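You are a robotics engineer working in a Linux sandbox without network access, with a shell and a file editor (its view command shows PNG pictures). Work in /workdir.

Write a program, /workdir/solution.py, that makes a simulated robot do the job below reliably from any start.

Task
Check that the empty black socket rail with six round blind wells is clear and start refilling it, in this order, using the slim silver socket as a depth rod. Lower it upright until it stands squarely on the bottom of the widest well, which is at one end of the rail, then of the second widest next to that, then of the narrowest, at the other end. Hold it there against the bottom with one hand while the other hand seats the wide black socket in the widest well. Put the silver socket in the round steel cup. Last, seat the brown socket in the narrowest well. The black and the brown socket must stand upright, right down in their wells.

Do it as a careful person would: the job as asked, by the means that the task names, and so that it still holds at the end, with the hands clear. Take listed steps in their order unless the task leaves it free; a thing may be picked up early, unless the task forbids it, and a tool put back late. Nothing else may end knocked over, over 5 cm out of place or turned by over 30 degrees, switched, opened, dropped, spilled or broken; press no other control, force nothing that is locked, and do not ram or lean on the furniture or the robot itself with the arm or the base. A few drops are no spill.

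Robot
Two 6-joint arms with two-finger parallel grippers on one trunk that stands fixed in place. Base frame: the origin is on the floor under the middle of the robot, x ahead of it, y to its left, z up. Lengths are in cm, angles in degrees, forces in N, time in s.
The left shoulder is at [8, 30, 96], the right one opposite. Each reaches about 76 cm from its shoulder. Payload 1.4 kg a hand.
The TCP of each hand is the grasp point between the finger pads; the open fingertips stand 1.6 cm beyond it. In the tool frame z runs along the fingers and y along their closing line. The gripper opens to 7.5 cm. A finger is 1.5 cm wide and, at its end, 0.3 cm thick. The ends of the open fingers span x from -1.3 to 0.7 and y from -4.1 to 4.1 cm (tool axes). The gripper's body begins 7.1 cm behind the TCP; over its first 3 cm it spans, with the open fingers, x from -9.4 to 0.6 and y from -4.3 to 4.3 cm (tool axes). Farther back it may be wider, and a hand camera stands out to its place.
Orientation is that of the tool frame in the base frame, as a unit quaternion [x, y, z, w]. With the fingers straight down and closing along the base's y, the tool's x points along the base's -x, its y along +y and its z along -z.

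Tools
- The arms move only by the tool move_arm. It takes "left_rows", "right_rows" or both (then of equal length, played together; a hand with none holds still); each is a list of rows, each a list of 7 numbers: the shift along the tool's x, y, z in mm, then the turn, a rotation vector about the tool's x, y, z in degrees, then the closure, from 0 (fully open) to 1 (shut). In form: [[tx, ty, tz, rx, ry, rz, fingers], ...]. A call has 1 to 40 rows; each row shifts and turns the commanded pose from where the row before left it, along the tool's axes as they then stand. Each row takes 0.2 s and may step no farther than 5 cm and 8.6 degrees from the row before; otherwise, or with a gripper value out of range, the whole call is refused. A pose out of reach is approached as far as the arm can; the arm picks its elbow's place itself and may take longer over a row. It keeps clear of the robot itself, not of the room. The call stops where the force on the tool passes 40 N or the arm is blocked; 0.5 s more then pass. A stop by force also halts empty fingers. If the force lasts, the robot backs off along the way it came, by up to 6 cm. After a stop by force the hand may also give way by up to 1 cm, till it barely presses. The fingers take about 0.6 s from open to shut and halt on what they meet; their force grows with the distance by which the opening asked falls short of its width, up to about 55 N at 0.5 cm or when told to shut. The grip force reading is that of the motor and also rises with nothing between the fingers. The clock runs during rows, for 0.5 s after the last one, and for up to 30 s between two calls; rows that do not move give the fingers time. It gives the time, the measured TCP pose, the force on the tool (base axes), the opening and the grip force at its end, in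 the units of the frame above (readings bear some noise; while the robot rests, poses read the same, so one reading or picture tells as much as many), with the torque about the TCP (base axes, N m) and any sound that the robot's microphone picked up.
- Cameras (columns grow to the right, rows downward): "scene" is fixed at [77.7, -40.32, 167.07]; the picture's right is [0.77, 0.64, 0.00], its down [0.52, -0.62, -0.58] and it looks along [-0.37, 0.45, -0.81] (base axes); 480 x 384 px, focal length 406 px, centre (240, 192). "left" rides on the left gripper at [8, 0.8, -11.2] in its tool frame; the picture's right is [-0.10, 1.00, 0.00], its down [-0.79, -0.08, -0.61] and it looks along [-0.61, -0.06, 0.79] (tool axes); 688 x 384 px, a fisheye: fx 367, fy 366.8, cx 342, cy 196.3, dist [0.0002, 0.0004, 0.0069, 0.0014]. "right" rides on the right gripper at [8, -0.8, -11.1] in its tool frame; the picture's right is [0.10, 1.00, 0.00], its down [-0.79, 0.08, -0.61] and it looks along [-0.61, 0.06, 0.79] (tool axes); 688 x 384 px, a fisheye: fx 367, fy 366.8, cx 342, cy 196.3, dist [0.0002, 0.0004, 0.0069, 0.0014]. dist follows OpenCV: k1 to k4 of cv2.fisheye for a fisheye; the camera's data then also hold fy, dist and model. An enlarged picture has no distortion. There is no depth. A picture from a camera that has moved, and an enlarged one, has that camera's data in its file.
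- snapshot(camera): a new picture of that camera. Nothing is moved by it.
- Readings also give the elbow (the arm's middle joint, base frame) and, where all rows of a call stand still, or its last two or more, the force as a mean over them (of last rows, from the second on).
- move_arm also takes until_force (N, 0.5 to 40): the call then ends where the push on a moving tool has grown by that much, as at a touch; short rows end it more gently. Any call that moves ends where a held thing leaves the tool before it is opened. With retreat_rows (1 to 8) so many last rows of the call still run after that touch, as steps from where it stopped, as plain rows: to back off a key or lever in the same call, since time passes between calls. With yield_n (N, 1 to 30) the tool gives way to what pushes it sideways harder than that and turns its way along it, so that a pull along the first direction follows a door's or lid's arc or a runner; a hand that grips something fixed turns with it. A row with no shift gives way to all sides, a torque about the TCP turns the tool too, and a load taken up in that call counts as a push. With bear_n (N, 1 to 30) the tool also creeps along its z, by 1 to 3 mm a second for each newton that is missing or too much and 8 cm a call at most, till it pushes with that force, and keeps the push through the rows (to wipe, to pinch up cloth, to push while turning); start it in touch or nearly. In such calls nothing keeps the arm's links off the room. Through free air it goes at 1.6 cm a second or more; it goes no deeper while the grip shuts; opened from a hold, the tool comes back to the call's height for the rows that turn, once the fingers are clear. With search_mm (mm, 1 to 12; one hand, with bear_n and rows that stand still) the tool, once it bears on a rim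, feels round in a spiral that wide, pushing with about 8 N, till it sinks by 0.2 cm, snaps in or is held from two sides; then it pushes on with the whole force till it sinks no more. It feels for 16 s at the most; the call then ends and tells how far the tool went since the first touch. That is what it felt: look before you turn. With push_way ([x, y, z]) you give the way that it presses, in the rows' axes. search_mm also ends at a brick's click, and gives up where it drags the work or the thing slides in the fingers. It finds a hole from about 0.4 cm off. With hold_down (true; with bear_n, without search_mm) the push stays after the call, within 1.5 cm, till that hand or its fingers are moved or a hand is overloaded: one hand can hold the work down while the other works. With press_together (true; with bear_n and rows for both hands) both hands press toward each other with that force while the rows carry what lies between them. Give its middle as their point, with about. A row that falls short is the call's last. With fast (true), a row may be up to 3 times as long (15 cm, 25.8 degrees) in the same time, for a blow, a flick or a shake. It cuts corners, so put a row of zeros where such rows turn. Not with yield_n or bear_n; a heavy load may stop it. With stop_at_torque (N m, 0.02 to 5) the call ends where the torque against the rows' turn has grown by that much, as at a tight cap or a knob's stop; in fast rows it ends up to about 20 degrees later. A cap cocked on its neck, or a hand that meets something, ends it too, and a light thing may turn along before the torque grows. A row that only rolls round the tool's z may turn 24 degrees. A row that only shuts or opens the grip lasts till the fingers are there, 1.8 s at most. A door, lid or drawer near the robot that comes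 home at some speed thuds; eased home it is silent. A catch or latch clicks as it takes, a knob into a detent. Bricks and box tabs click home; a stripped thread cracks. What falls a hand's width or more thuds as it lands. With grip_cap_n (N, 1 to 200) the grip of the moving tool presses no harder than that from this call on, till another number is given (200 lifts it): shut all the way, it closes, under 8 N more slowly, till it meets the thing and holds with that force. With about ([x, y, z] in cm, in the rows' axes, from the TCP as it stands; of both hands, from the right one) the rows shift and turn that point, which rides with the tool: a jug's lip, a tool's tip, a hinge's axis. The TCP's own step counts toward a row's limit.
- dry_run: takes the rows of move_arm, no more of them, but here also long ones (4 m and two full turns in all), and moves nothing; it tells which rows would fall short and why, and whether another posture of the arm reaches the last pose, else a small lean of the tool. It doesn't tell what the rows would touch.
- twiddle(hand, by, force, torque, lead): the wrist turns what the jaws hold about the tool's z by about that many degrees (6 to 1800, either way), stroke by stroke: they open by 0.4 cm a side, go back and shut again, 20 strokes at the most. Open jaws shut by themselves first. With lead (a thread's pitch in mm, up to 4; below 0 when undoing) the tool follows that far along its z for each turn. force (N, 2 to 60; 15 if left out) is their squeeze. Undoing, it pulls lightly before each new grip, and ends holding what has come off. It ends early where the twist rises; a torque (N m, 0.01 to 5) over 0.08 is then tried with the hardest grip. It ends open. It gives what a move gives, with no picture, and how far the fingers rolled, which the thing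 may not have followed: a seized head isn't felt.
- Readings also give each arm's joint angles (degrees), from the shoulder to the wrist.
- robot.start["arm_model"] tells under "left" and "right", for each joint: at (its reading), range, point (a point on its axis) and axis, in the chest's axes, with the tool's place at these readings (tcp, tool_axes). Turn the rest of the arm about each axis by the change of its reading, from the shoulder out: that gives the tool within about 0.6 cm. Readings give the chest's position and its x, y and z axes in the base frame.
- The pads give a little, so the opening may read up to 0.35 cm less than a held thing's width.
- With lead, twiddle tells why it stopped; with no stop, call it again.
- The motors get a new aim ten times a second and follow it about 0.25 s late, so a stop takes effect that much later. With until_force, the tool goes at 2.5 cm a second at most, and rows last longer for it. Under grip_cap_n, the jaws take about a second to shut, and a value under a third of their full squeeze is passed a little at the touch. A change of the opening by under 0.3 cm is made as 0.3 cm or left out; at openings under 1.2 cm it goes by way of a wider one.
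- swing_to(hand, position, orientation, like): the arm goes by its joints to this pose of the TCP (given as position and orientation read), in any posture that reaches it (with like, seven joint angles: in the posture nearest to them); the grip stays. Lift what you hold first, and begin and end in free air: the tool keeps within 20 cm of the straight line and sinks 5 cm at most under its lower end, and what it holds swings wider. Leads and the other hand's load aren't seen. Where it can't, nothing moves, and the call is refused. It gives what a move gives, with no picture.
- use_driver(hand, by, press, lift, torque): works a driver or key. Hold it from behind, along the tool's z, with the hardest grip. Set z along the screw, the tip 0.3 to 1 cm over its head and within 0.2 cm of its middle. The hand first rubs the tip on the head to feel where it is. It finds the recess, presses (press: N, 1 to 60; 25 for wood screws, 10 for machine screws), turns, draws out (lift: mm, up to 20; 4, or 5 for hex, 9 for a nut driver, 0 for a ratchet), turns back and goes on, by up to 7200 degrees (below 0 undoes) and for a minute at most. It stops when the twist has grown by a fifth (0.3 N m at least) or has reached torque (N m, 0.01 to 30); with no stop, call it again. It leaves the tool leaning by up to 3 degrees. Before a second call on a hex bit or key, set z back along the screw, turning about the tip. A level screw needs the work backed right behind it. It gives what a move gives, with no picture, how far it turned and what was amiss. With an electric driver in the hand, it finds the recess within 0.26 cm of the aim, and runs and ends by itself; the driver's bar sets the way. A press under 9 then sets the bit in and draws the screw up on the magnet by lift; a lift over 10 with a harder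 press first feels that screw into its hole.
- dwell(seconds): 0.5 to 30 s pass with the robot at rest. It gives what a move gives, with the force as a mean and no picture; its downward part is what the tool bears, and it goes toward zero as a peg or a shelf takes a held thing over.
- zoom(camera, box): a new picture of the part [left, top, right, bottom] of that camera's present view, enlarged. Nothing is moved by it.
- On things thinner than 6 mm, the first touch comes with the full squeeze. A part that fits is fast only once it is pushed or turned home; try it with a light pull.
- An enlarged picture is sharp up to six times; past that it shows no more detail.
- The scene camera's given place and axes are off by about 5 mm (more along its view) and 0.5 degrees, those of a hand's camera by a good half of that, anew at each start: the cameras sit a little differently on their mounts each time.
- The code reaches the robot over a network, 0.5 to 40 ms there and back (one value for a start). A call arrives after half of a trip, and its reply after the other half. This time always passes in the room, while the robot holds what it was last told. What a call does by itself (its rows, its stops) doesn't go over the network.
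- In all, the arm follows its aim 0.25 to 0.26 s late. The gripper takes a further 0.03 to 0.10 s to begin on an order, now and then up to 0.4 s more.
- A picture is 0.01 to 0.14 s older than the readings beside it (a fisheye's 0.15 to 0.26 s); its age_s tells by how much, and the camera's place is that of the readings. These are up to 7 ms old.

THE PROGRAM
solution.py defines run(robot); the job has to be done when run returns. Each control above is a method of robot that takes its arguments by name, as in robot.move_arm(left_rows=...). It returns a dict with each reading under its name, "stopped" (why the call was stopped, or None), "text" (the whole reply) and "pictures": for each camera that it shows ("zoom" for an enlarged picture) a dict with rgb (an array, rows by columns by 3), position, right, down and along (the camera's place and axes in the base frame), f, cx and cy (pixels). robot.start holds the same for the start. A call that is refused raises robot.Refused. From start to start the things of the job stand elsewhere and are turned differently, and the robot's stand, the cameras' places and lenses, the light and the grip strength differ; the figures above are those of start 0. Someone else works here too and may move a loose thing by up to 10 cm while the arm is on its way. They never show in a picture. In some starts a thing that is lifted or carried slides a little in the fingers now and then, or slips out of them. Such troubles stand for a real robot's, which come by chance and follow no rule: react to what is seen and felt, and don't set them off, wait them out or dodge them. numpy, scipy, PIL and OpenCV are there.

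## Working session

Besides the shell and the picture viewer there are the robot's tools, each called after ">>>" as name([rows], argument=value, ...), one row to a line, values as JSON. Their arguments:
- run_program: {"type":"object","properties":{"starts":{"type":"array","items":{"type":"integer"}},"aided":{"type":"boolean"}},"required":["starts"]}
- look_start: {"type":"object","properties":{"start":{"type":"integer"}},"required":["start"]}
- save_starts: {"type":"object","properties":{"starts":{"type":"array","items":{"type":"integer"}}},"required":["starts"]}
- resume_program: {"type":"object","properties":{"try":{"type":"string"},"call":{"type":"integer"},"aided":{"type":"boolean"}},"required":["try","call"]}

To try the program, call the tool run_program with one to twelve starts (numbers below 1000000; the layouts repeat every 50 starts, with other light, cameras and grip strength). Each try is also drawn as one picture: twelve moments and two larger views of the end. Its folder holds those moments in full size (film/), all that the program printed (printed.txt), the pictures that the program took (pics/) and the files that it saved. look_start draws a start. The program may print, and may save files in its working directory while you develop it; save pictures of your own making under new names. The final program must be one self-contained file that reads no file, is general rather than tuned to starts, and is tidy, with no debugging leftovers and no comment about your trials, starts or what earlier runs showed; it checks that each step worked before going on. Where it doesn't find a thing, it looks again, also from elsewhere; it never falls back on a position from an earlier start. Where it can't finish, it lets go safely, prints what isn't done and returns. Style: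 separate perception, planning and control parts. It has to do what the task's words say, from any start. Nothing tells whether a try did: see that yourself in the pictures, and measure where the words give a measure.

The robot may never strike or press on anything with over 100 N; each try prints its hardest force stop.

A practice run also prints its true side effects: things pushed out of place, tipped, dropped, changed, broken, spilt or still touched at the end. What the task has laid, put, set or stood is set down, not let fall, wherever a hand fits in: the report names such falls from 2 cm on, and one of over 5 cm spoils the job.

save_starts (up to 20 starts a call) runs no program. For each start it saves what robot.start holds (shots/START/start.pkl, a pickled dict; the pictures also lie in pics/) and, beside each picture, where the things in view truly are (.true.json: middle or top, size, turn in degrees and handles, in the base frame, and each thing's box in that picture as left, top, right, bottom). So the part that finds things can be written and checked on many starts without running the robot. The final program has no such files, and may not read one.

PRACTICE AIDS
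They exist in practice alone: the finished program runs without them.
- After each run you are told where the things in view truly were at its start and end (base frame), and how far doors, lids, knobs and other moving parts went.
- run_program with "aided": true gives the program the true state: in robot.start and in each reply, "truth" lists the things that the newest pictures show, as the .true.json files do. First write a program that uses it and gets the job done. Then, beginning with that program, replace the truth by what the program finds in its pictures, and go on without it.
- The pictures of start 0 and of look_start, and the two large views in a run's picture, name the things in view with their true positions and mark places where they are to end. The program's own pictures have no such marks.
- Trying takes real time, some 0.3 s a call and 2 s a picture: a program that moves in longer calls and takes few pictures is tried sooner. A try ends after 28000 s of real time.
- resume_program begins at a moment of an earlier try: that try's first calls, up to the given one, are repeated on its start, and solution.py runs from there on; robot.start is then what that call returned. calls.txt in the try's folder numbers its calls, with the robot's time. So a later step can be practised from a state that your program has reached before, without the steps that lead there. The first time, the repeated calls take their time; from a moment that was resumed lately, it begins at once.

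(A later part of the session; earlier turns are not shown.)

```bash
cd /workdir && cat src/00_head.py src/10_geometry.py src/20_shapes.py src/30_view.py
```

```text
"""Sound three wells of the socket rail with the silver socket, then seat two sockets.

The arms are soft and their readings are a centimetre or two off, so all fine work is done
by eye. Each thing has a model of its edges, which is fitted to enlarged pictures. The scene
camera finds the things; a hand's camera then tells where that hand, and the socket in it,
truly are in relation to them. Touch is felt as a hand that stops following its command.

Lengths are in cm, in the base frame unless another is named.
"""
from collections import namedtuple
from contextlib import suppress
from copy import copy
from itertools import product

import cv2
import numpy as np
from scipy.ndimage import gaussian_filter1d
from scipy.spatial.transform import Rotation

BENCH = 86.0                              # height of the bench top
WORK_AREA = ((28, 88), (-46, 42))         # the part of it that is searched, in x and y


class Mishap(Exception):
    """A step did not work out; it may be tried again, once the `lost` things have been found."""

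    def __init__(self, text, *lost):
        super().__init__(text)
        self.lost = list(lost)


# ======================================================================
# Geometry
# ======================================================================

UP = np.array([0.0, 0.0, 1.0])
LEVEL = np.array([1.0, 1.0, 0.0])


def unit(v):
    return np.asarray(v, float) / (np.linalg.norm(v) + 1e-12)


def turn(v):
    """Rotation matrix of a rotation vector (radians)."""
    return cv2.Rodrigues(np.asarray(v, float))[0]


def yaw(degrees):
    return turn(np.radians(degrees) * UP)


def heading_of(v):
    return np.degrees(np.arctan2(v[1], v[0]))


def turn_vector(R):
    return Rotation.from_matrix(R).as_rotvec()


def turn_onto(a, b):
    """The least rotation that takes direction a to direction b."""
    axis = np.cross(unit(a), unit(b))
    return turn(unit(axis) * np.arctan2(np.linalg.norm(axis), unit(a) @ unit(b)))


def degrees_between(a, b):
    return np.degrees(np.arccos(np.clip(unit(a) @ unit(b), -1, 1)))


class Pose:
    """A rigid placement; `a @ b` composes poses or carries points."""

    def __init__(self, p=(0, 0, 0), R=np.eye(3)):
        self.p, self.R = np.array(p, float), np.array(R, float)

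    def __matmul__(self, other):
        if isinstance(other, Pose):
            return Pose(self.R @ other.p + self.p, self.R @ other.R)
        return np.asarray(other, float) @ self.R.T + self.p

    @property
    def axis(self):
        return self.R[:, 2]

    @property
    def lean(self):
        return degrees_between(self.axis, UP)

    @property
    def lying(self):
        return self.lean > 50

    def inverse(self):
        return Pose(-self.R.T @ self.p, self.R.T)

    def shifted(self, by):
        return Pose(self.p + by, self.R)

    def turned(self, R, about):
        return Pose(about + R @ (self.p - about), R @ self.R)

    def towards(self, other, share):
        swing = turn_vector(other.R @ self.R.T)
        return Pose(self.p + share * (other.p - self.p), turn(share * swing) @ self.R)

    def gap(self, other):
        """Distance (cm) and angle (degrees) to another pose."""
        return (np.linalg.norm(other.p - self.p),
                np.degrees(np.linalg.norm(turn_vector(other.R @ self.R.T))))


def spread(shift, angle, axes=np.eye(3)):
    """Covariance of a pose from standard deviations (cm, degrees) along `axes`."""
    deviation = np.r_[np.broadcast_to(shift, 3), np.radians(np.broadcast_to(angle, 3))]
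    frame = np.kron(np.eye(2), axes)
    return frame @ np.diag(deviation ** 2) @ frame.T


def circle(radius, height, count=16):
    angle = np.linspace(0, 2 * np.pi, count, endpoint=False)
    return np.c_[radius * np.cos(angle), radius * np.sin(angle), np.full(count, height)]


def grid(*axes):
    return np.array(list(product(*axes)), float)


# ======================================================================
# Perception: what the things look like
# ======================================================================
# A shape's frame lies in the middle of its foot, z up. edges(eye) samples the edges seen
# from `eye`, one row each: place, direction, outward side, sign and weight. Sign 1 means
# that the outward side is the brighter one, 0 that it may be either.

ON_ITS_SIDE = turn([0, np.pi / 2, 0])


class Shape:
    grain = 0.1          # finest detail that a search for it uses
    convincing = 0.42    # least score at which a fit of it is believed where it is expected
    unmistakable = 0.57  # and in a search of the whole work area
    ways = [Pose()]      # how it may stand on a spot
    fallen = []          # and how it may lie there
    repeats = ()         # shifts after which it looks much the same

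    def resting(self, pose):
        """The pose near this one in which it rests on the bench."""
        axis, height = (pose.axis * LEVEL, self.radius) if self.fallen and pose.lying else (UP, 0)
        return Pose(pose.p * LEVEL + (BENCH + height) * UP, turn_onto(pose.axis, axis) @ pose.R)


def straight(a, b, outward, count, sign, weight):
    a, b = np.asarray(a, float), np.asarray(b, float)
    share = (np.arange(count)[:, None] + 0.5) / count
    return np.hstack([a + share * (b - a),
                      np.tile(np.r_[unit(b - a), outward, sign, weight], (count, 1))])


def curved(centre, radius, bearing, half_angle, outward, count, sign, weight):
    """Samples of a level arc; `outward` None is away from its centre."""
    angle = bearing + half_angle * (2 * np.arange(count) + 1 - count) / count
    radial = np.c_[np.cos(angle), np.sin(angle), 0 * angle]
    outward = radial if outward is None else np.tile(outward, (count, 1))
    return np.hstack([centre + radius * radial, np.cross(UP, radial), outward,
                      np.tile([sign, weight], (count, 1))])


def flanks(eye, radius, low, high, count, sign, weight):
    """The two straight outlines of an upright cylinder."""
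    bearing = np.arctan2(eye[1], eye[0])
    half = np.arccos(min(1.0, radius / np.hypot(*eye[:2])))
    sides = [np.array([np.cos(a), np.sin(a), 0]) for a in (bearing - half, bearing + half)]
    return np.vstack([straight(radius * s + low * UP, radius * s + high * UP, s, count, sign, weight)
                      for s in sides])


class Socket(Shape):
    """A socket: a dark bore in each end, a band round its middle and a groove near its foot."""

    def __init__(self, name, radius, height, bores, groove, dark, bite, convincing=Shape.convincing):
        self.name, self.radius, self.height, self.convincing = name, radius, height, convincing
        self.bores, self.groove, self.sign = bores, groove, int(dark)
        self.bite = bite     # how far the fingers reach down from its top
        self.tops = self.corners = np.vstack([circle(radius, height), circle(radius, 0)])
        self.fallen = [Pose(R=yaw(angle)) @ Pose((-height / 2, 0, radius), ON_ITS_SIDE)
                       for angle in range(0, 360, 15)]
        self.end_for_end = Pose(height * UP, turn([np.pi, 0, 0]))

    def span(self, grip):
        """Its size between the fingers, when it has the pose `grip` in the tool frame."""
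        return self.height if abs(grip.axis[1]) > 0.7 else 2 * self.radius

    def edges(self, eye):
        near = np.arctan2(eye[1], eye[0])
        far = near + np.pi
        r, h = self.radius, self.height

        def arc(height, radius, bearing, outward, sign, weight):
            return curved(height * UP, radius, bearing, 1.25, outward, 16, sign, weight)

        rows = [flanks(eye, r, 0.1, h - 0.15, 28, self.sign, 1),
                arc(0.0, r - 0.015, near if eye[2] > 0 else far, -UP, self.sign, 1),
                arc(h - 0.02, r - 0.06, far if eye[2] > h else near, UP, self.sign, 1),
                arc(h - 0.09, r, near, UP, 0, 0.6),
                arc(h / 2 + 0.05, r, near, UP, 0, 0.5),
                arc(h / 2 - 0.09, r, near, UP, 0, 0.5),
                arc(self.groove + 0.04, r, near, UP, 1, 0.5),
                arc(self.groove - 0.04, r, near, -UP, 1, 0.5)]
        for bore, level, beyond in zip(self.bores, (h - 0.08, 0), (eye[2] - h, -eye[2])):
            if beyond > 0.2 * np.hypot(*eye[:2]):
                rows.append(curved(level * UP, bore, near, np.pi, None, 24, 1, 0.5 if self.sign else 1.5))
        return np.vstack(rows)


class Rail(Shape):
    """The rail; its x runs from the narrowest well to the widest."""

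    name = "socket rail"
    grain = 0.25
    ways = [Pose(R=yaw(angle)) for angle in range(0, 360, 6)]
    repeats = ((-3.3, 0, 0), (3.3, 0, 0))
    FLOOR, RIM = 0.4, 2.23
    WELLS = ((8.008, 1.709), (4.365, 1.584), (0.917, 1.522),
             (-2.401, 1.459), (-5.527, 1.334), (-8.465, 1.275))     # place along it, radius
    corners = grid((-10.05, 10.05), (-2.05, 2.05), (0, RIM))
    tops = grid(np.linspace(-10, 10, 21), (-2, 0, 2), (RIM,))

    def bottom(self, well):
        return np.array([self.WELLS[well][0], 0, self.FLOOR])

    def edges(self, eye):
        signs = np.array([(1, 1, 1), (-1, 1, 1), (-1, -1, 1), (1, -1, 1)])
        faces = np.array([(0, 1, 0), (-1, 0, 0), (0, -1, 0), (1, 0, 0)])
        top, foot = signs * (10.044, 2.032, 2.111), signs * (9.935, 1.977, -0.05)
        facing = np.sum(faces * (eye - top), 1) > 0
        rows = [curved(np.array([along, 0, self.RIM]), radius, 0, np.pi, None, 32, 1, 0.7)
                for along, radius in self.WELLS]
        for k, face in enumerate(faces):
            ends, long = [k, (k + 1) % 4], k % 2 == 0
            count = 60 if long else 12
            if facing[k]:
                rows.append(straight(*foot[ends], face - UP, count, 1, 0.6))
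                rows.append(straight(*top[ends], face, count, 0, 0.5))
            else:
                rows.append(straight(*top[ends], face + UP, count, 1, 1 if long else 0.2))
            if facing[k] != facing[k - 1]:
                rows.append(straight(top[k] - 1.6 * UP, top[k], face + faces[k - 1], 10, 1, 1.5))
        return np.vstack(rows)


class Cup(Shape):
    name = "steel cup"
    grain, convincing, unmistakable = 0.2, 0.38, 0.48
    FLOOR, RIM, RADIUS = 0.25, 5.0, 5.0
    tops = circle(4.92, RIM, 60)
    corners = np.vstack([circle(5, 0), circle(5, RIM)])

    def edges(self, eye):
        near = np.arctan2(eye[1], eye[0])
        return np.vstack([curved(4.91 * UP, 4.99, near + np.pi, 1.45, None, 50, 1, 1),
                          curved(4.96 * UP, 4.844, near, 1.5, None, 50, 1, 1),
                          curved(0.03 * UP, 4.79, near, 1.1, -UP, 40, 0, 0.5),
                          flanks(eye, 4.96, 0.4, 4.7, 16, 0, 0.7)])


class Fingers(Shape):
    """The gripper, in the tool frame; edges() are those of the fully open fingers."""

    OPEN = 7.5
    corners = grid((-3, 0.6), (-4.4, 4.4), (-1.5, 1.6))

    def edges(self, eye):
        rows = []
        for side in (-1, 1):
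            inner, flip = np.array([0, side * self.OPEN / 2, 0]), np.array([1, side, 1])
            for a, b, outward, count, weight in (
                    ((0.6, 0.3, 1.35), (0.6, 0.63, -0.5), (0, 1, 0), 20, 1),
                    ((-0.93, 0.03, 1.35), (-3.02, 0.03, -1.5), (0, -1, 0), 20, 1),
                    ((0.6, 0.08, 1.54), (0.6, 0.18, 1.54), (1, 0, 1), 3, 2)):
                rows.append(straight(inner + flip * a, inner + flip * b, flip * outward, count, 1, weight))
        return np.vstack(rows)

    @staticmethod
    def parts(width):
        """Corners of the convex parts that a hand's camera sees."""
        tip = [(0.6, 0, 1.6), (0.6, 0.27, 1.6), (-0.8, 0, 1.6),
               (0.6, 0, -0.8), (0.6, 0.7, -0.8), (-2.5, 0, -0.8)]
        root = tip[3:] + [(0.6, 0, -7), (0.6, 2.6, -4.5), (0.6, 2.6, -7), (-6.5, 0, -7)]
        fingers = [(np.array(part) + (0, width / 2, 0)) * (1, side, 1)
                   for part in (tip, root) for side in (-1, 1)]
        return fingers + [grid((-9.4, 0.6), (-4.5, 4.5), (-7.1, -10))]


SILVER = Socket("silver socket", 0.77, 5.0, (0.414, 0.33), 0.95, dark=False, bite=2.1)
BLACK = Socket("black socket", 1.593, 3.0, (1.107, 0.52), 0.5, dark=True, bite=1.9)
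BROWN = Socket("brown socket", 1.15, 4.0, (0.726, 0.52), 0.76, dark=True, bite=1.9, convincing=0.35)
RAIL, CUP, FINGERS = Rail(), Cup(), Fingers()
WIDEST, SECOND, NARROWEST = 0, 1, 5


# ======================================================================
# Perception: fitting shapes to pictures
# ======================================================================

Contour = namedtuple("Contour", "points pixels normals sign weight share")
Hint = namedtuple("Hint", "response pose")
Belief = namedtuple("Belief", "pose cov pivot")     # cov: of a shift, and a turn about pivot
Match = namedtuple("Match", "pose cov score share merit")

EVIDENCE = 150.0      # as how many independent edge points a whole outline counts


class View:
    """An undistorted picture, the place of its camera and what blocks its sight."""

    def __init__(self, picture, pose):
        self.pose, self.f, self.rgb = pose, picture["f"], picture["rgb"]
        self.centre = np.array([picture["cx"], picture["cy"]]) - 0.5
        self.gray = self.rgb @ np.float32([0, 0.3, 0.7])      # brown and bench differ most in blue
        self.size = np.array(self.gray.shape[::-1])
        self.blocked_beyond = np.full(self.gray.shape, np.inf, np.float32)
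        self.pyramid = {}

    def project(self, points):
        local = self.pose.inverse() @ points
        depth = np.maximum(local[..., 2], 0.1)
        return self.centre + self.f * local[..., :2] / depth[..., None], depth

    def pixels_per_cm(self, point):
        return self.f / self.project(point)[1]

    def sees(self, points):
        pixels, depth = self.project(points)
        seen = (pixels > 4).all(1) & (pixels < self.size - 5).all(1) & (depth > 1)
        column, row = pixels[seen].round().astype(int).T
        seen[seen] = depth[seen] < self.blocked_beyond[row, column]
        return seen

    def onto_bench(self, shape, pose):
        """The pose slid along the line of sight until the shape rests on the bench."""
        sight = pose.p - self.pose.p
        return pose.shifted(sight * (shape.resting(pose).p - pose.p)[2] / sight[2])

    def block(self, corners, depth=None):
        """Mark the hull of `corners` as hiding all that lies beyond `depth`."""
        pixels, depths = self.project(corners)
        if depths.min() < 1:
            return
        hull = cv2.convexHull(np.clip(pixels, -9000, 9000).round().astype(np.int32))
        mask = cv2.fillConvexPoly(np.zeros(self.gray.shape, np.uint8), hull, 1)
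        cv2.polylines(mask, [hull], True, 1, int(4 + 0.1 * self.f / depths.mean()))
        depth = depths.mean() if depth is None else depth
        self.blocked_beyond[mask > 0] = np.minimum(self.blocked_beyond[mask > 0], depth)
        self.pyramid = {}

    def changes_since(self, earlier):
        """A copy in which all is blocked that looks as it did in an earlier picture."""
        ratio = cv2.GaussianBlur(np.log((self.gray + 20) / (earlier.gray + 20)), (0, 0), 1.5)
        changed = cv2.dilate(np.uint8(abs(ratio - np.median(ratio)) > 0.15), np.ones((15, 15)))
        view = copy(self)
        view.blocked_beyond, view.pyramid = np.where(changed, self.blocked_beyond, 0), {}
        return view

    def contour(self, shape, pose, floor=None):
        """A shape's edge samples in the picture; with `floor`, only those seen above it."""
        rows = shape.edges(pose.inverse() @ self.pose.p)
        points = pose @ rows[:, :3]
        pixels = self.project(points)[0]
        along, outward = (self.project(points + 0.01 * rows[:, k:k + 3] @ pose.R.T)[0] - pixels
                          for k in (3, 6))
        normals = along[:, ::-1] * [-1, 1] / (np.linalg.norm(along, axis=1)[:, None] + 1e-12)
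        normals[np.sum(normals * outward, 1) < 0] *= -1
        keep = np.ones(len(rows), bool) if floor is None else self.sees(points) & (points[:, 2] > floor)
        weight = rows[keep, 10] / rows[:, 10].sum()
        return Contour(points[keep], pixels[keep], normals[keep], rows[keep, 9], weight, weight.sum())

    def slopes(self, step):
        """Edge directions, with and without sign, in a copy `step` times smaller."""
        if step not in self.pyramid:
            small = cv2.resize(np.log(self.gray + 20), None, fx=1 / step, fy=1 / step,
                               interpolation=cv2.INTER_AREA)
            small = cv2.GaussianBlur(small, (0, 0), 0.9)
            x, y = cv2.Sobel(small, -1, 1, 0) / 8, cv2.Sobel(small, -1, 0, 1) / 8
            x, y = np.array([x, y]) / (np.hypot(x, y) + 0.015)
            free = cv2.resize(np.float32(self.blocked_beyond > 0), small.shape[::-1])
            self.pyramid[step] = np.dstack([x, y, x * x - y * y, 2 * x * y]) * free[..., None]
        return self.pyramid[step]

    def edges_near(self, contour, reach):
        """Offsets along each sample's normal, and strengths, of its four best edges."""
        steps = np.arange(-reach - 4, reach + 5)
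        sideways = contour.normals[:, ::-1] * [1, -1]
        across = contour.pixels[:, None] + contour.normals[:, None] * steps[:, None]
        strip = np.mean([cv2.remap(self.gray, np.float32(across + k * sideways[:, None]), None,
                                   cv2.INTER_LINEAR, borderMode=cv2.BORDER_REPLICATE)
                         for k in range(-3, 4)], 0)
        level = gaussian_filter1d(strip, 1.0, axis=1)[:, 4:-4]
        slope = gaussian_filter1d(strip, 1.0, axis=1, order=1)
        slope = np.where(contour.sign[:, None] == 0, abs(slope), slope)
        before, here, after = slope[:, 3:-5], slope[:, 4:-4], slope[:, 5:-3]
        peak = (here > before) & (here >= after) & (here > 0)
        bend = np.minimum(before - 2 * here + after, -1e-6)
        offsets = steps[4:-4] + peak * 0.5 * (before - after) / bend
        contrast = peak * here / (0.7 + 0.012 * level)
        best = np.argsort(-contrast, axis=1)[:, :4]
        contrast = np.take_along_axis(contrast, best, 1)
        strength = contrast ** 2 / (1 + contrast ** 2) * (0.7 + 0.15 * np.log1p(contrast))
        return np.take_along_axis(offsets, best, 1), strength

    def sensitivity(self, contour, pivot):
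        """Pixels along each normal per unit of shift, and of turn about `pivot`."""
        depth = self.project(contour.points)[1]
        radial = np.sum(contour.normals * (contour.pixels - self.centre), 1)
        per_shift = np.c_[self.f * contour.normals, -radial] / depth[:, None] @ self.pose.R.T
        return np.hstack([per_shift, np.cross(contour.points - pivot, per_shift)])


def slide(view, shape, pose, radius):
    """Slide a shape's outline over the picture near `pose`; returns the two best, distinct Hints."""
    scale = view.pixels_per_cm(pose.p)
    step = 2 ** max(0, round(2 * np.log2(shape.grain * scale)) / 2)
    field, contour = view.slopes(step), view.contour(shape, pose)
    cells = np.round((contour.pixels + 0.5) / step - 0.5).astype(int)
    first, size, room = cells.min(0), np.ptp(cells, axis=0) + 1, int(radius * scale / step) + 1
    if size.max() > 600:
        return []
    x, y = contour.normals.T
    plain = 1 - 0.7 * contour.sign
    stencil = np.zeros((size[1], size[0], 4), np.float32)
    np.add.at(stencil, tuple((cells - first).T[::-1]), contour.weight[:, None] * np.c_[
        x * contour.sign, y * contour.sign, (x * x - y * y) * plain, 2 * x * y * plain])
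    patch = cv2.warpAffine(field, np.c_[np.eye(2), room - first], tuple(map(int, size + 2 * room)),
                           flags=cv2.INTER_NEAREST)
    responses, hints = cv2.matchTemplate(patch, stencil, cv2.TM_CCORR), []
    for _ in range(2):
        _, response, _, spot = cv2.minMaxLoc(responses)
        hints.append(Hint(response, pose.shifted(view.pose.R[:, :2] @ (np.array(spot) - room) * step / scale)))
        cv2.circle(responses, spot, int(1.5 * scale / step), -1, -1)
    return hints


def shortlist(view, hints, count):
    """The poses of the best hints, but no more than three for any one spot in the picture."""
    poses = []
    for _, pose in sorted(hints, key=lambda hint: -hint.response):
        gaps = [np.linalg.norm(view.project(other.p)[0] - view.project(pose.p)[0]) for other in poses]
        if np.sum(np.less(gaps, 1.5 * view.pixels_per_cm(pose.p))) < 3:
            poses.append(pose)
        if len(poses) == count:
            break
    return poses


def refine(view, shape, belief, pose, floor=-np.inf, trials=32):
    """Draw a shape's edges from `pose` onto those of the picture, within what `belief` allows."""
    prior = np.linalg.inv(belief.cov)
    random = np.random.default_rng(0)
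    scale = view.pixels_per_cm(pose.p)
    noise = 0.6 + 0.008 * scale
    for reach in (int(4 + 3 * shape.grain * scale), int(4 + 0.1 * scale), int(3 + 0.03 * scale)):
        contour = view.contour(shape, pose, floor)
        if contour.share < 0.12:
            return Match(pose, belief.cov, 0.0, 0.0, -np.inf)
        pivot = pose @ (belief.pose.inverse() @ belief.pivot)
        strayed = np.r_[pivot - belief.pivot, turn_vector(pose.R @ belief.pose.R.T)]
        offsets, strengths = view.edges_near(contour, reach)
        J = view.sensitivity(contour, pivot)
        scatter = np.linalg.inv((J.T * contour.weight) @ J / (reach / 2.5) ** 2 + prior)
        steps = random.standard_normal((trials, 6)) @ np.linalg.cholesky(scatter).T
        steps[0] = 0
        for width in np.geomspace(max(noise, reach / 4), noise, 7):
            closeness = 1 / (1 + ((offsets - (steps @ J.T)[..., None]) / width) ** 2)
            pick = (strengths * closeness).argmax(2)[..., None]
            trust = np.take_along_axis(strengths * closeness ** 2, pick, 2)[..., 0]
            trust *= EVIDENCE * contour.weight / width ** 2
            aims = np.take_along_axis(offsets[None], pick, 2)[..., 0]
            information = (J.T * trust[:, None]) @ J + prior
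            steps = np.linalg.solve(information, ((trust * aims) @ J - prior @ strayed)[..., None])[..., 0]
        misses = offsets - (steps @ J.T)[..., None]
        support = (strengths / (1 + (misses / noise) ** 2)).max(2) @ contour.weight
        merit = support - np.sum((steps + strayed) @ prior * (steps + strayed), 1) / EVIDENCE
        best = merit.argmax()
        pose = pose.turned(turn(steps[best, 3:]), pivot).shifted(steps[best, :3])
    return Match(pose, np.linalg.inv(information[best]), support[best] / contour.share,
                 contour.share, merit[best])


def locate(view, shape, belief, radius, floor=-np.inf):
    """The best fit of a shape within about `radius` of where it is believed to be."""
    def best_of(poses):
        return max((refine(view, shape, belief, pose, floor) for pose in poses), key=lambda m: m.merit)

    def farther(pose, by):
        return pose.shifted(by * unit(pose.p - view.pose.p))

    samples = np.random.default_rng(0).standard_normal((16, 6)) @ np.linalg.cholesky(belief.cov).T
    guesses = [farther(belief.pose.turned(turn(sample[3:]), belief.pose.p), sample[:3] @ view.pose.axis)
               for sample in samples * np.linspace(0, 1, len(samples))[:, None] ** 0.5]
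    hints = [hint for guess in guesses for hint in slide(view, shape, guess, radius)]
    match = best_of([belief.pose] + shortlist(view, hints, 9 if radius > 2 else 4))
    if radius > 2:      # its distance is the least certain part
        guesses = [farther(Pose(match.pose.p, R), share * radius)
                   for R in (match.pose.R, belief.pose.R) for share in np.linspace(-0.6, 0.6, 9)]
        match = best_of([match.pose] + [hint.pose for guess in guesses
                                        for hint in slide(view, shape, guess, 1.5)[:1]])
    for pose in [match.pose.shifted(match.pose.R @ shift) for shift in shape.repeats]:
        rival = refine(view, shape, belief._replace(pose=pose), pose, floor)
        if rival.score > match.score + 0.06 and rival.share > 0.25:
            match = rival
    return match


def follow(view, shape, belief, radius, jolt, margin, floor):
    """Fit a shape where it is expected, unless a fit that allows for a `jolt` is better by `margin`."""
    calm = locate(view, shape, belief, radius, floor)
    jolted = locate(view, shape, belief._replace(cov=belief.cov + jolt), radius + 1.2, floor)
    return jolted if min(jolted.merit - calm.merit, jolted.score - calm.score) > margin else calm


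def search(view, shape, ways, doubt):
    """Fits of a shape that rests in one of `ways` anywhere in the work area."""
    spacing = (5 + 30 * shape.grain) * np.clip((view.pose.p[2] - BENCH) / 70, 0.4, 1)
    spots = grid(*(np.arange(low + spacing / 2, high, spacing) for low, high in WORK_AREA), (BENCH,))
    spots = spots[(abs(view.project(spots)[0] / view.size - 0.5) < 0.6).all(1)]
    hints = [hint for spot, way in product(spots, ways)
             for hint in slide(view, shape, way.shifted(spot), 0.7 * spacing)]
    poses = [view.onto_bench(shape, pose) for pose in shortlist(view, hints, 10)]
    poses += [pose @ shape.end_for_end for pose in poses if pose.lying]
    doubt = doubt + spread((1, 1, 0.1), (0.1, 0.1, 4))
    return [locate(view, shape, Belief(pose, doubt, pose.p), 1.0) for pose in poses]


def groove_credit(view, shape, pose):
    """What a socket's fit gains if a dark line runs where its groove should be."""
    if not isinstance(shape, Socket):
        return 0.0
    eye = pose.inverse() @ view.pose.p
    arcs = [curved(height * UP, shape.radius, np.arctan2(eye[1], eye[0]), 0.8, UP, 60, 0, 0)[:, :3]
            for height in shape.groove + np.linspace(-0.3, 0.3, 31)]
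    strip = cv2.remap(view.gray, np.float32(view.project(pose @ arcs)[0]), None, cv2.INTER_LINEAR)
    profile = np.log(strip + 8).mean(1)
    return np.clip(np.max(np.minimum(profile[:-10], profile[10:]) - profile[5:-5]) / 2, 0, 0.15)


def find(view, shape, doubt, earlier=None):
    """Where a shape stands, if it is to be seen; `doubt` is the covariance of the camera's own pose.

    Given an `earlier` picture by the same camera, a socket is also sought lying on its side.
    """
    matches = search(view, shape, shape.ways, doubt)
    if earlier:
        matches += search(view.changes_since(earlier), shape, shape.fallen, doubt)
    rated = [(match, groove_credit(view, shape, match.pose)) for match in matches if match.share > 0.5]
    best, credit = max(rated, key=lambda pair: pair[0].merit + pair[1], default=(None, 0))
    if best is None or best.score + credit < shape.unmistakable:
        return None
    near_by = view.pose.p[2] - BENCH < 50       # then its size tells its distance
    return shape.resting(best.pose if near_by else view.onto_bench(shape, best.pose))


def clutter(view):
    """Tops of whatever may stand where the picture does not show bare bench."""
    spots = grid(*(np.arange(low - 6, high, 1.0) for low, high in WORK_AREA), (BENCH,))
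    spots = spots[view.sees(spots)]
    column, row = view.project(spots)[0].round().astype(int).T
    colour = cv2.blur(view.rgb, (5, 5))[row, column] + 1.0
    warmth, light = np.log(colour[:, 0] / colour[:, 2]), colour.sum(1)
    lit = light > np.median(light)
    odd = (abs(warmth - np.median(warmth[lit])) > 0.2) | (light < 0.3 * np.median(light[lit]))
    return spots[odd] + 3.5 * UP
```

```bash
cd /workdir && cat src/40_camera.py src/50_plan.py src/60_arm.py
```

```text
# ======================================================================
# Perception: taking pictures
# ======================================================================

SCENE_DOUBT = spread(0.8, 0.6)      # how well the scene camera's pose is known
HAND_DOUBT = spread(1.8, 3.0)       # and that of a hand's camera, before it has seen anything


def camera_pose(picture):
    axes = np.column_stack([picture["right"], picture["down"], picture["along"]])
    return Pose(picture["position"], Rotation.from_matrix(axes).as_matrix())


def scene_view(robot, tiles=4):
    """The scene camera's picture of the work area, put together from enlarged parts."""
    whole = robot.start["pictures"]["scene"]
    pose, (height, width) = camera_pose(whole), whole["rgb"].shape[:2]
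    spots = grid(*(np.arange(low, high, 2.0) for low, high in WORK_AREA), (BENCH, BENCH + 5))
    size = np.array([width, height]) // tiles
    needed = {tuple(cell) for cell in (View(whole, pose).project(spots)[0] // size).astype(int)}
    rgb = cv2.resize(whole["rgb"], None, fx=tiles, fy=tiles)
    for column, row in sorted(needed & set(product(range(tiles), repeat=2))):
        box = np.r_[size * (column, row), size * (column + 1, row + 1)].tolist()
        part = robot.zoom(camera="scene", box=box)["pictures"]["zoom"]["rgb"]
        rgb[row * height:(row + 1) * height, column * width:(column + 1) * width] = part
    return View({"rgb": rgb, **{key: tiles * whole[key] for key in ("f", "cx", "cy")}}, pose)


class HandCamera:
    """The fisheye camera on a hand; `mount` is its pose in the tool frame."""

    def __init__(self, robot, side, tool):
        self.robot, self.side = robot, side
        self.lens = robot.start["pictures"][side]
        self.mount = tool.inverse() @ camera_pose(self.lens)
        self.checked = False

    def view(self, tool, points, margin):
        """An enlarged picture that takes in `points` and `margin` cm round them."""
        pose = tool @ self.mount
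        local = pose.inverse() @ points
        across = np.linalg.norm(local[:, :2], axis=1)[:, None] + 1e-9
        pixels = self.lens["f"] * local[:, :2] / across * np.arctan2(across, local[:, 2:])
        pixels += (self.lens["cx"], self.lens["cy"])
        room = self.lens["f"] * margin / np.linalg.norm(local, axis=1).min()
        size = np.array(self.lens["rgb"].shape[1::-1])
        low = np.clip(pixels.min(0) - room, (100, 0), size - (160, 60))
        high = np.clip(pixels.max(0) + room, low + 60, size - (100, 0))
        reply = self.robot.zoom(camera=self.side, box=np.r_[low, high].astype(int).tolist())
        return View(reply["pictures"]["zoom"], pose)

    def check_mount(self):
        """Correct the mount by where the fully open fingers appear."""
        view = self.view(Pose(), FINGERS.corners, 0.6)
        match = locate(view, FINGERS, Belief(Pose(), spread(0.3, 0.3), np.zeros(3)), 0.8)
        if match.score > 0.6:
            self.mount, self.checked = match.pose.inverse() @ self.mount, True


# ======================================================================
# Planning
# ======================================================================

PINCH = np.array([0.1, 0.0, 1.2])       # where a socket's axis crosses the pads (tool frame)
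FINGERTIP = np.array([0.6, 0.0, 1.6])   # the lowest corner of a tilted hand
PLAY = 2.4                              # how much wider than a socket the fingers open
ABOVE_ALL = 8.0                         # height over the bench that clears all things of the job
LANE = 24.0                             # beyond this |y| tall things may stand in a wrist's way

Berth = namedtuple("Berth", "foot lean drop cost")   # a place to bring a socket to


class World:
    """Where the things stand. A socket in a hand has no place."""

    def __init__(self):
        self.places = {}
        self.seated = {}                  # socket: its well
        self.clutter = np.empty((0, 3))   # tops of unknown things
        self.front = np.inf               # the least x at which there is known to be bench

    def put(self, shape, pose):
        self.places[shape] = pose
        for socket, well in list(self.seated.items()):
            self.seat(socket, well)

    def seat(self, socket, well):
        self.seated[socket] = well
        self.places[socket] = Pose(self.bottom(well))

    def take(self, socket):
        self.seated.pop(socket, None)
        return self.places.pop(socket)

    def bottom(self, well):
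        return self.places[RAIL] @ RAIL.bottom(well)

    def in_cup(self, socket):
        return socket in self.places and self.places[socket].gap(self.places[CUP])[0] < CUP.RADIUS - 1

    def wells_round(self, socket):
        """The wells close to a socket's place that are wide enough for it, nearest first."""
        if socket not in self.places:
            return []
        gaps = {well: np.linalg.norm(self.bottom(well) - self.places[socket].p)
                for well, (_, radius) in enumerate(RAIL.WELLS) if radius > socket.radius}
        return sorted((well for well in gaps if gaps[well] < 2.8), key=gaps.get)

    def tops(self, without):
        return np.vstack([np.empty((0, 3))] + [pose @ shape.tops for shape, pose in self.places.items()
                                               if shape not in without])


class Reach:
    """How far an arm reaches, worked out from the places of its joints."""

    def __init__(self, start, side):
        model = start["arm_model"][side]
        chest = Pose(start["chest position"], np.transpose(start["chest axes"]))
        base, shoulder, _, elbow, knuckle, _, roll = np.array(model["point"])
        tool = Pose(model["tcp"], np.transpose(model["tool_axes"]))
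        wrist = roll + tool.axis * ((model["point"][5] - roll) @ tool.axis)
        self.base = chest @ (base * LEVEL + shoulder * UP)
        self.offset = np.linalg.norm((shoulder - base) * LEVEL)
        self.upper, self.fore, self.link = np.linalg.norm(
            [elbow - shoulder, knuckle - elbow, wrist - knuckle], axis=1)
        self.wrist = tool.inverse() @ wrist
        self.most_bend = (degrees_between(knuckle - elbow, tool.axis)
                          + model["range"][4][1] - model["at"][4])
        self.most_roll = model["range"][6][1]

    def outward(self, point):
        return unit((point - self.base) * LEVEL)

    def bearing(self, point):
        return heading_of(point - self.base)

    def slack(self, pose):
        """About how many cm are to spare at this pose: in the arm's length, the wrist's bend and its roll."""
        wrist = pose @ self.wrist
        plane = np.array([self.outward(wrist), UP])
        along = unit(plane @ pose.axis)
        out, up = plane @ (wrist - self.base) - self.link * along - (self.offset, 0)
        span = np.hypot(out, up)
        cosine = (self.fore ** 2 + span ** 2 - self.upper ** 2) / (2 * self.fore * span)
        bend = np.arctan2(up, out) - np.arccos(np.clip(cosine, -1, 1)) - np.arctan2(*along[::-1])
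        roll = 90 - heading_of(np.cross(UP, plane[0]) @ pose.R)
        return (self.upper + self.fore - span, (self.most_bend - 5 - np.degrees(bend)) / 4,
                (self.most_roll - 5 - abs((roll + 180) % 360 - 180)) / 4)

    def pull_in(self, pose, spare):
        """The shift towards the shoulder that leaves the arm `spare` cm of its length."""
        return -max(0, spare - self.slack(pose)[0]) * self.outward(pose.p)


def tool_axes(heading, tilt):
    """Fingers tilted from straight down towards `heading`, closing along a level line."""
    return yaw(heading) @ turn([0, -np.radians(tilt), 0]) @ np.diag([-1.0, 1.0, -1.0])


def pinching(point, R):
    """The tool pose with axes `R` that has `point` between its pads, or as nearly as the bench allows."""
    pose = Pose(point - R @ PINCH, R)
    lowest = (pose @ [FINGERTIP, FINGERTIP - (1.6, 0, 0)])[:, 2].min()
    return pose.shifted(max(0, BENCH + 0.05 - lowest) * UP)


def standoff(pose, height):
    """The pose raised by `height`; beyond the first few cm it also draws back."""
    return pose.shifted(height * UP + 0.6 * max(0, height - 3.5) * unit(pose.R[:, 0] * LEVEL))


# Balls (x, y, z and radius, in the tool frame) that fill out a hand
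CAMERA_BALLS = grid((5, 8.4), (-0.8, 0.8), (-11.8,), (1.9,))
BODY_BALLS = np.vstack([grid((-2.4, -6.5), (-2, 2), (-9.8,), (3.2,)), grid((-8.4,), (-3, 0, 3), (-8.1,), (1.2,)),
                        grid((-4.4,), (0,), (-15, -21, -27), (5,)), CAMERA_BALLS])


def hand_balls(width):
    z = np.linspace(1.0, -6.0, 11)
    radius = np.interp(z, (-6, 1), (2.4, 0.6))
    fingers = [np.c_[0.6 - radius, side * (width / 2 + 0.25 * radius), z, radius] for side in (-1, 1)]
    slanted_edges = [np.c_[0.7 * z - 1.3, 0 * z + side * width / 2, z, 0 * z + 0.5] for side in (-1, 0, 1)]
    return np.vstack(fingers + slanted_edges + [BODY_BALLS])


def clearance(pose, balls, tops):
    """Least gap between the balls and upright columns that end at `tops`."""
    gaps = (pose @ balls[:, :3])[:, None] - tops
    gaps[..., 2] = np.maximum(gaps[..., 2], 0)
    return np.min(np.linalg.norm(gaps, axis=2) - balls[:, 3:], initial=np.inf)


def cheapest(options):
    return min(options, key=lambda option: option[0])


class Planner:
    """Chooses poses for one hand that it can reach and that keep it clear of things."""

    SLANTS = (0, -12, 12, -25, 25, -40, 40)      # headings tried, from straight outward

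    def __init__(self, reach, world, error, other_hand):
        self.reach, self.world = reach, world
        self.to_reading = error.inverse()
        centres, radii = other_hand @ BODY_BALLS[:, :3], BODY_BALLS[:, 3]
        self.busy = np.vstack([centre + circle(radius, radius, 6) for centre, radius in zip(centres, radii)])

    def obstacles(self, without):
        return np.vstack([self.world.tops(without), self.busy])

    def cost(self, pose, width, tops):
        slack = min(self.reach.slack(pose.shifted(3 * UP) @ self.to_reading))
        if slack < 0.2:
            return np.inf
        lowest = np.min((pose @ BODY_BALLS[:, :3])[:, 2] - BODY_BALLS[:, 3])
        gap = min(clearance(pose, hand_balls(width), tops), lowest - BENCH - 0.5)
        if gap < 0:
            return np.inf
        unsure = clearance(pose, CAMERA_BALLS, self.world.clutter)
        astray = abs((pose @ self.reach.wrist)[1]) - max(LANE, abs(pose.p[1]) + 2)
        return (0.3 * max(0, 3.2 - slack) ** 2 + 1.5 * max(0, 1.3 - gap) ** 2
                + 0.4 * np.clip(1 - unsure, 0, 2) ** 2 + 0.5 * max(0, astray) ** 2)

    def holding(self, grip, berth, slant):
        """The tool pose that holds a socket, gripped at `grip`, in a berth."""
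        R = tool_axes(self.reach.bearing(berth.foot) + slant, 30)
        lean = np.radians(berth.lean)
        axis = np.cos(lean) * UP - np.sin(lean) * self.reach.outward(berth.foot)
        R = turn_onto(R @ grip.axis, axis) @ R
        return Pose(berth.foot - R @ grip.p, R)

    def delivery(self, socket, grip, berths):
        """Cost, berth and slant of the best way to bring a gripped socket to one of `berths`."""
        tops = self.obstacles(without=(socket, RAIL))
        best = (np.inf, None, 0)
        for berth, slant in product(berths, self.SLANTS):
            cost = berth.cost + 0.01 * abs(slant)
            if cost < best[0]:
                cost += self.cost(self.holding(grip, berth, slant), 2 * socket.radius + 1, tops)
                best = cheapest([best, (cost, berth, slant)])
        return best

    def toll(self, socket, grip, errands):
        """Cost of bringing a gripped socket to one berth of each list in `errands`."""
        return sum(self.delivery(socket, grip, berths)[0] for berths in errands)

    def grasp(self, socket, place, errands):
        """Cost and tool pose of the best grasp of a socket by its top that also serves `errands`."""
        tops = self.obstacles(without=(socket,))
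        sides = [(0.01 * abs(slant), yaw(self.reach.bearing(place.p) + slant)) for slant in self.SLANTS]
        if place.lying:
            sides = [(0, yaw(heading_of(place.axis)) @ ON_ITS_SIDE)]
            tops = np.vstack([tops, self.world.clutter])      # the hand's body comes low
        best = (np.inf, None)
        for shallow, tilt in product((0, 0.5, 1), range(15, 64, 3)):
            R = tool_axes(0, tilt)
            point = place @ ((socket.height - socket.bite + shallow + (R @ (PINCH - FINGERTIP))[2]) * UP)
            options = [(cost, pinching(point, side @ R)) for cost, side in sides]
            cost, pose = cheapest((cost + self.cost(pose, 2 * socket.radius + PLAY, tops), pose)
                                  for cost, pose in options)
            cost += 0.03 * abs(tilt - 24) + 8 * shallow ** 3
            if cost < best[0]:
                best = cheapest([best, (cost + self.toll(socket, pose.inverse() @ place, errands), pose)])
        return best

    def shunt(self, socket, place):
        """Tool poses that take a lying socket and lay it where it can be stood up, or nearer to that.

        The wrist can stand it up only if it lies close by and across the arm.
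        """
        tops, middle = self.obstacles(without=(socket,)), place @ (socket.height / 2 * UP)
        moves = []
        for berth in self.on_bench(socket, self.reach.base + 44 * self.reach.outward(middle * (1, 0.4, 1)))[:16]:
            for across in (-105, -90, -55, 55, 90, 105):
                swing = self.reach.bearing(berth.foot) + across - heading_of(place.axis)
                move = Pose().turned(yaw(swing), middle).shifted((berth.foot - middle) * LEVEL)
                moves.append((berth.cost + min(15, self.grasp(socket, move @ place, [])[0]), move))
        options = [(np.inf, None)]
        for angle, tilt in product(range(0, 360, 90), range(0, 60, 10)):
            pick = pinching(middle, tool_axes(heading_of(place.axis) + angle, tilt))
            width = socket.span(pick.inverse() @ place) + PLAY
            first = self.cost(pick, width, tops)
            options += [(first + cost + self.cost(move @ pick, width, tops), (pick, move @ pick))
                        for cost, move in moves if first < np.inf and move.gap(Pose())[1] < 130]
        return cheapest(options)[1]

    def headway(self, socket, grip, pose):
        """The height over the bench at which a socket's foot can be carried past this pose."""
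        balls = np.vstack([np.r_[grip @ (socket.radius * UP), socket.radius], hand_balls(2 * socket.radius)])
        centres, foot, tops = pose @ balls[:, :3], pose @ grip.p, self.world.tops(without=(socket,))
        near = np.linalg.norm((centres[:, None] - tops) * LEVEL, axis=2) < balls[:, 3:] + 1.8
        known = (tops[:, 2] - (centres[:, 2:] - balls[:, 3:] - foot[2]))[near]
        unknown = self.world.clutter[np.linalg.norm((self.world.clutter - foot) * LEVEL, axis=1) < 1.2, 2]
        return min(ABOVE_ALL, np.max(np.r_[known, unknown] - BENCH, initial=0.9) + 2.1)

    def ramp(self, socket, grip, start, goal):
        """The least heights of the foot at the two ends of a straight way from `start` to `goal`."""
        shares = np.linspace(0, 1, 20)
        needs = np.array([self.headway(socket, grip, start.towards(goal, share)) for share in shares])
        last = max(needs[10:].max(), (goal @ grip.p)[2] - BENCH)
        return np.max((needs - shares * last)[:10] / (1 - shares[:10])), last

    def lookout(self, spot, slant):
        """A pose from which the camera has the bench round `spot` in view, if there is room for it."""
        heading = self.reach.bearing(spot) + slant
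        pose = Pose(spot * LEVEL + yaw(heading) @ (-10, 0, BENCH + 15), tool_axes(heading, 22))
        pose = pose.shifted(self.reach.pull_in(pose, 4))
        return pose if self.cost(pose, FINGERS.OPEN, self.busy) < 2 else None

    def in_well(self, well, lean=0):
        return [Berth(self.world.bottom(well), lean, 0, 0)]

    def on_bench(self, socket, near, leans=(0,)):
        """Free spots on the bench round `near`."""
        def gap(spot, tops):
            return np.linalg.norm((tops - spot) * LEVEL, axis=1).min(initial=99)

        tops, steps, berths = self.world.tops(without=(socket,)), np.arange(-9, 10, 3), []
        for spot in near * LEVEL + grid(steps, steps, (BENCH,)):
            inland = spot[0] - self.world.front
            if inland > 0 and gap(spot, tops) > socket.radius + 1.5:
                cost = (0.1 * np.linalg.norm((spot - near) * LEVEL) + 0.2 * max(0, 3 - inland)
                        + 0.3 * max(0, 6 - gap(spot, tops)) + max(0, 3 - gap(spot, self.world.clutter)))
                berths += [Berth(spot, lean, 0, cost + 0.1 * abs(lean)) for lean in leans]
        return sorted(berths, key=lambda berth: berth.cost)

    def in_cup(self):
        """Upright on the cup's floor if that can be reached, else nearer, leaning or higher."""
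        middle = self.world.places[CUP].p + CUP.FLOOR * UP
        berths = [Berth(middle - near * self.reach.outward(middle) + drop * UP, lean, drop,
                        0.15 * near + 0.06 * lean + (drop > 0) + drop ** 2)
                  for near, lean, drop in product((0, 1, 2, 2.8), (0, 10, 20, 30), (0, 0.7, 1.4, 2.2, 3))]
        return sorted(berths, key=lambda berth: berth.cost)


# ======================================================================
# Control: moving an arm
# ======================================================================

class Arm:
    """Steers one arm by its readings, corrected by what its camera has seen."""

    STEP = 0.35        # by how much the command sinks at a time when feeling for a touch
    SPLAY, NOD = 0.55, 1.2        # cm outward and degrees upward that a hand gives, per cm pressed
    UNSEEN = spread(1.3, 3.0)     # how far the readings may be off

    def __init__(self, robot, side):
        self.robot, self.side = robot, side
        self.reach = Reach(robot.start, side)
        self.other = None                # the other arm
        self.read(robot.start)
        self.axes = self.reading.R       # the commanded orientation, along which rows count
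        self.closure = 0.0
        self.tip = PINCH                 # the point that is steered (tool frame)
        self.load = np.zeros(6)          # shift and turn of the command since the hand touched
        self.error, self.cov = Pose(), self.UNSEEN

    def read(self, reply):
        self.reading = Pose(reply[self.side + "_position"],
                            Rotation.from_quat(reply[self.side + "_orientation"]).as_matrix())
        self.width = reply[self.side + "_grip_width"]

    @property
    def pose(self):
        return self.reading @ self.error

    def may_be_at(self, pose):
        distance, angle = self.reading.gap(pose)
        return distance < 6 and angle < 14

    def correct(self, pose, cov):
        self.error, self.cov = self.reading.inverse() @ pose, cov

    def mistrust(self):
        self.error, self.cov = Pose().towards(self.error, 0.6), self.UNSEEN

    def play(self, rows):
        before = self.reading
        reply = self.robot.move_arm(**{self.side + "_rows": rows})
        self.read(reply)
        distance, angle = before.gap(self.reading)
        self.cov = self.cov + spread(min(1.2, 0.04 + 0.04 * distance + 0.02 * angle),
                                     min(2.5, 0.15 + 0.07 * distance + 0.05 * angle))
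        if Pose(R=self.axes).gap(Pose(R=self.reading.R))[1] > 8:
            self.axes = self.reading.R
        if reply["stopped"]:
            for arm in (self, self.other):       # both are now commanded to where they are read
                arm.read(reply)
                arm.axes, arm.load = arm.reading.R, np.zeros(6)
            raise Mishap(f"the {self.side} arm stopped: {reply['stopped']}")

    def push(self, shift, swing=np.zeros(3)):
        """Shift the command's tip, and turn the command about it."""
        start = Pose(R=self.axes)
        end = start.turned(turn(swing), start @ self.tip).shifted(shift)
        distance, angle = start.gap(end)
        stride = 1.2 if self.closure == 1 else 2.0      # gently with something in hand
        count = int(min(38, max(distance, angle / 2) / stride + 1))
        poses = [start.towards(end, np.sin(a) ** 2) for a in np.linspace(0, np.pi / 2, count + 1)]
        steps = [a.inverse() @ b for a, b in zip(poses, poses[1:])] + [Pose()] * 2
        self.axes = end.R
        self.play([np.r_[10 * step.p, np.degrees(turn_vector(step.R)), self.closure].tolist()
                   for step in steps])

    def miss(self, goal):
        """Shift of the tip and turn that are still wanting to reach `goal`."""
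        aim = goal @ self.error.inverse()
        return aim @ self.tip - self.reading @ self.tip, turn_vector(aim.R @ self.reading.R.T)

    def settle(self, goal, across=0.4, height=0.5, degrees=2.5, tries=5):
        """Go to `goal` and keep correcting until the hand is that near; tells whether it is."""
        self.ease()
        goal = goal.shifted(self.reach.pull_in(goal @ self.error.inverse(), 0))
        for attempt in range(tries + 1):
            shift, swing = self.miss(goal)
            distance, askew = np.linalg.norm(shift), np.degrees(np.linalg.norm(swing)) > degrees
            if np.hypot(*shift[:2]) < across and abs(shift[2]) < height and not askew:
                return True
            if attempt > 2 and distance > 2:
                raise Mishap(f"the {self.side} hand can't get where it should")
            if attempt < tries:
                far = distance > 1.2
                rise = 1 if far else 0.7 if abs(shift[2]) > height / 2 else 0
                self.push(shift * (LEVEL * (1 if far else 0.85) + UP * rise),
                          swing * (1 if far or askew else 0.3))
        return False

    def sink(self, goal, press, touch=0.0, lowest=-1.5):
        """Go down the plumb line of `goal` until the hand bears on something or is `lowest` above it.

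        It bears once the command has gone `press` cm on without it; that must be more while
        the hand is well above the height `touch` at which it should. Returns its height over `goal`.
        """
        outward = self.reach.outward(goal.p)
        brace = np.r_[-self.SPLAY * outward, np.radians(self.NOD) * np.cross(UP, outward)]
        shift, swing = self.miss(goal)
        while -shift[2] > lowest and -self.load[2] < press + 1.3 * (-shift[2] > touch + 0.45):
            step = np.r_[0.8 * shift * LEVEL - self.STEP * UP, 0.5 * swing]
            if self.load[2] and -shift[2] < 1.0:
                step = step * (0.4, 0.4, 1, 0.6, 0.6, 0.6) + self.STEP * brace
            self.push(step[:3], step[3:])
            before, (shift, swing) = shift[2], self.miss(goal)
            step[2] += max(0, shift[2] - before)
            self.load = self.load + step if step[2] < -0.55 * self.STEP else np.zeros(6)
        return -shift[2]

    def ease(self):
        """Take the push off what the hand bears on."""
        load, self.load = self.load, np.zeros(6)
        if load.any():
            self.push(-load[:3], -load[3:])

    def rise(self, height):
        self.settle(self.pose.shifted(height * UP))

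    def open(self, width):
        self.closure = float(np.clip(1 - width / FINGERS.OPEN, 0, 1))
        self.play([[0, 0, 0, 0, 0, 0, self.closure]] * 4)

    def wait(self, seconds):
        self.read(self.robot.dwell(seconds=seconds))
```

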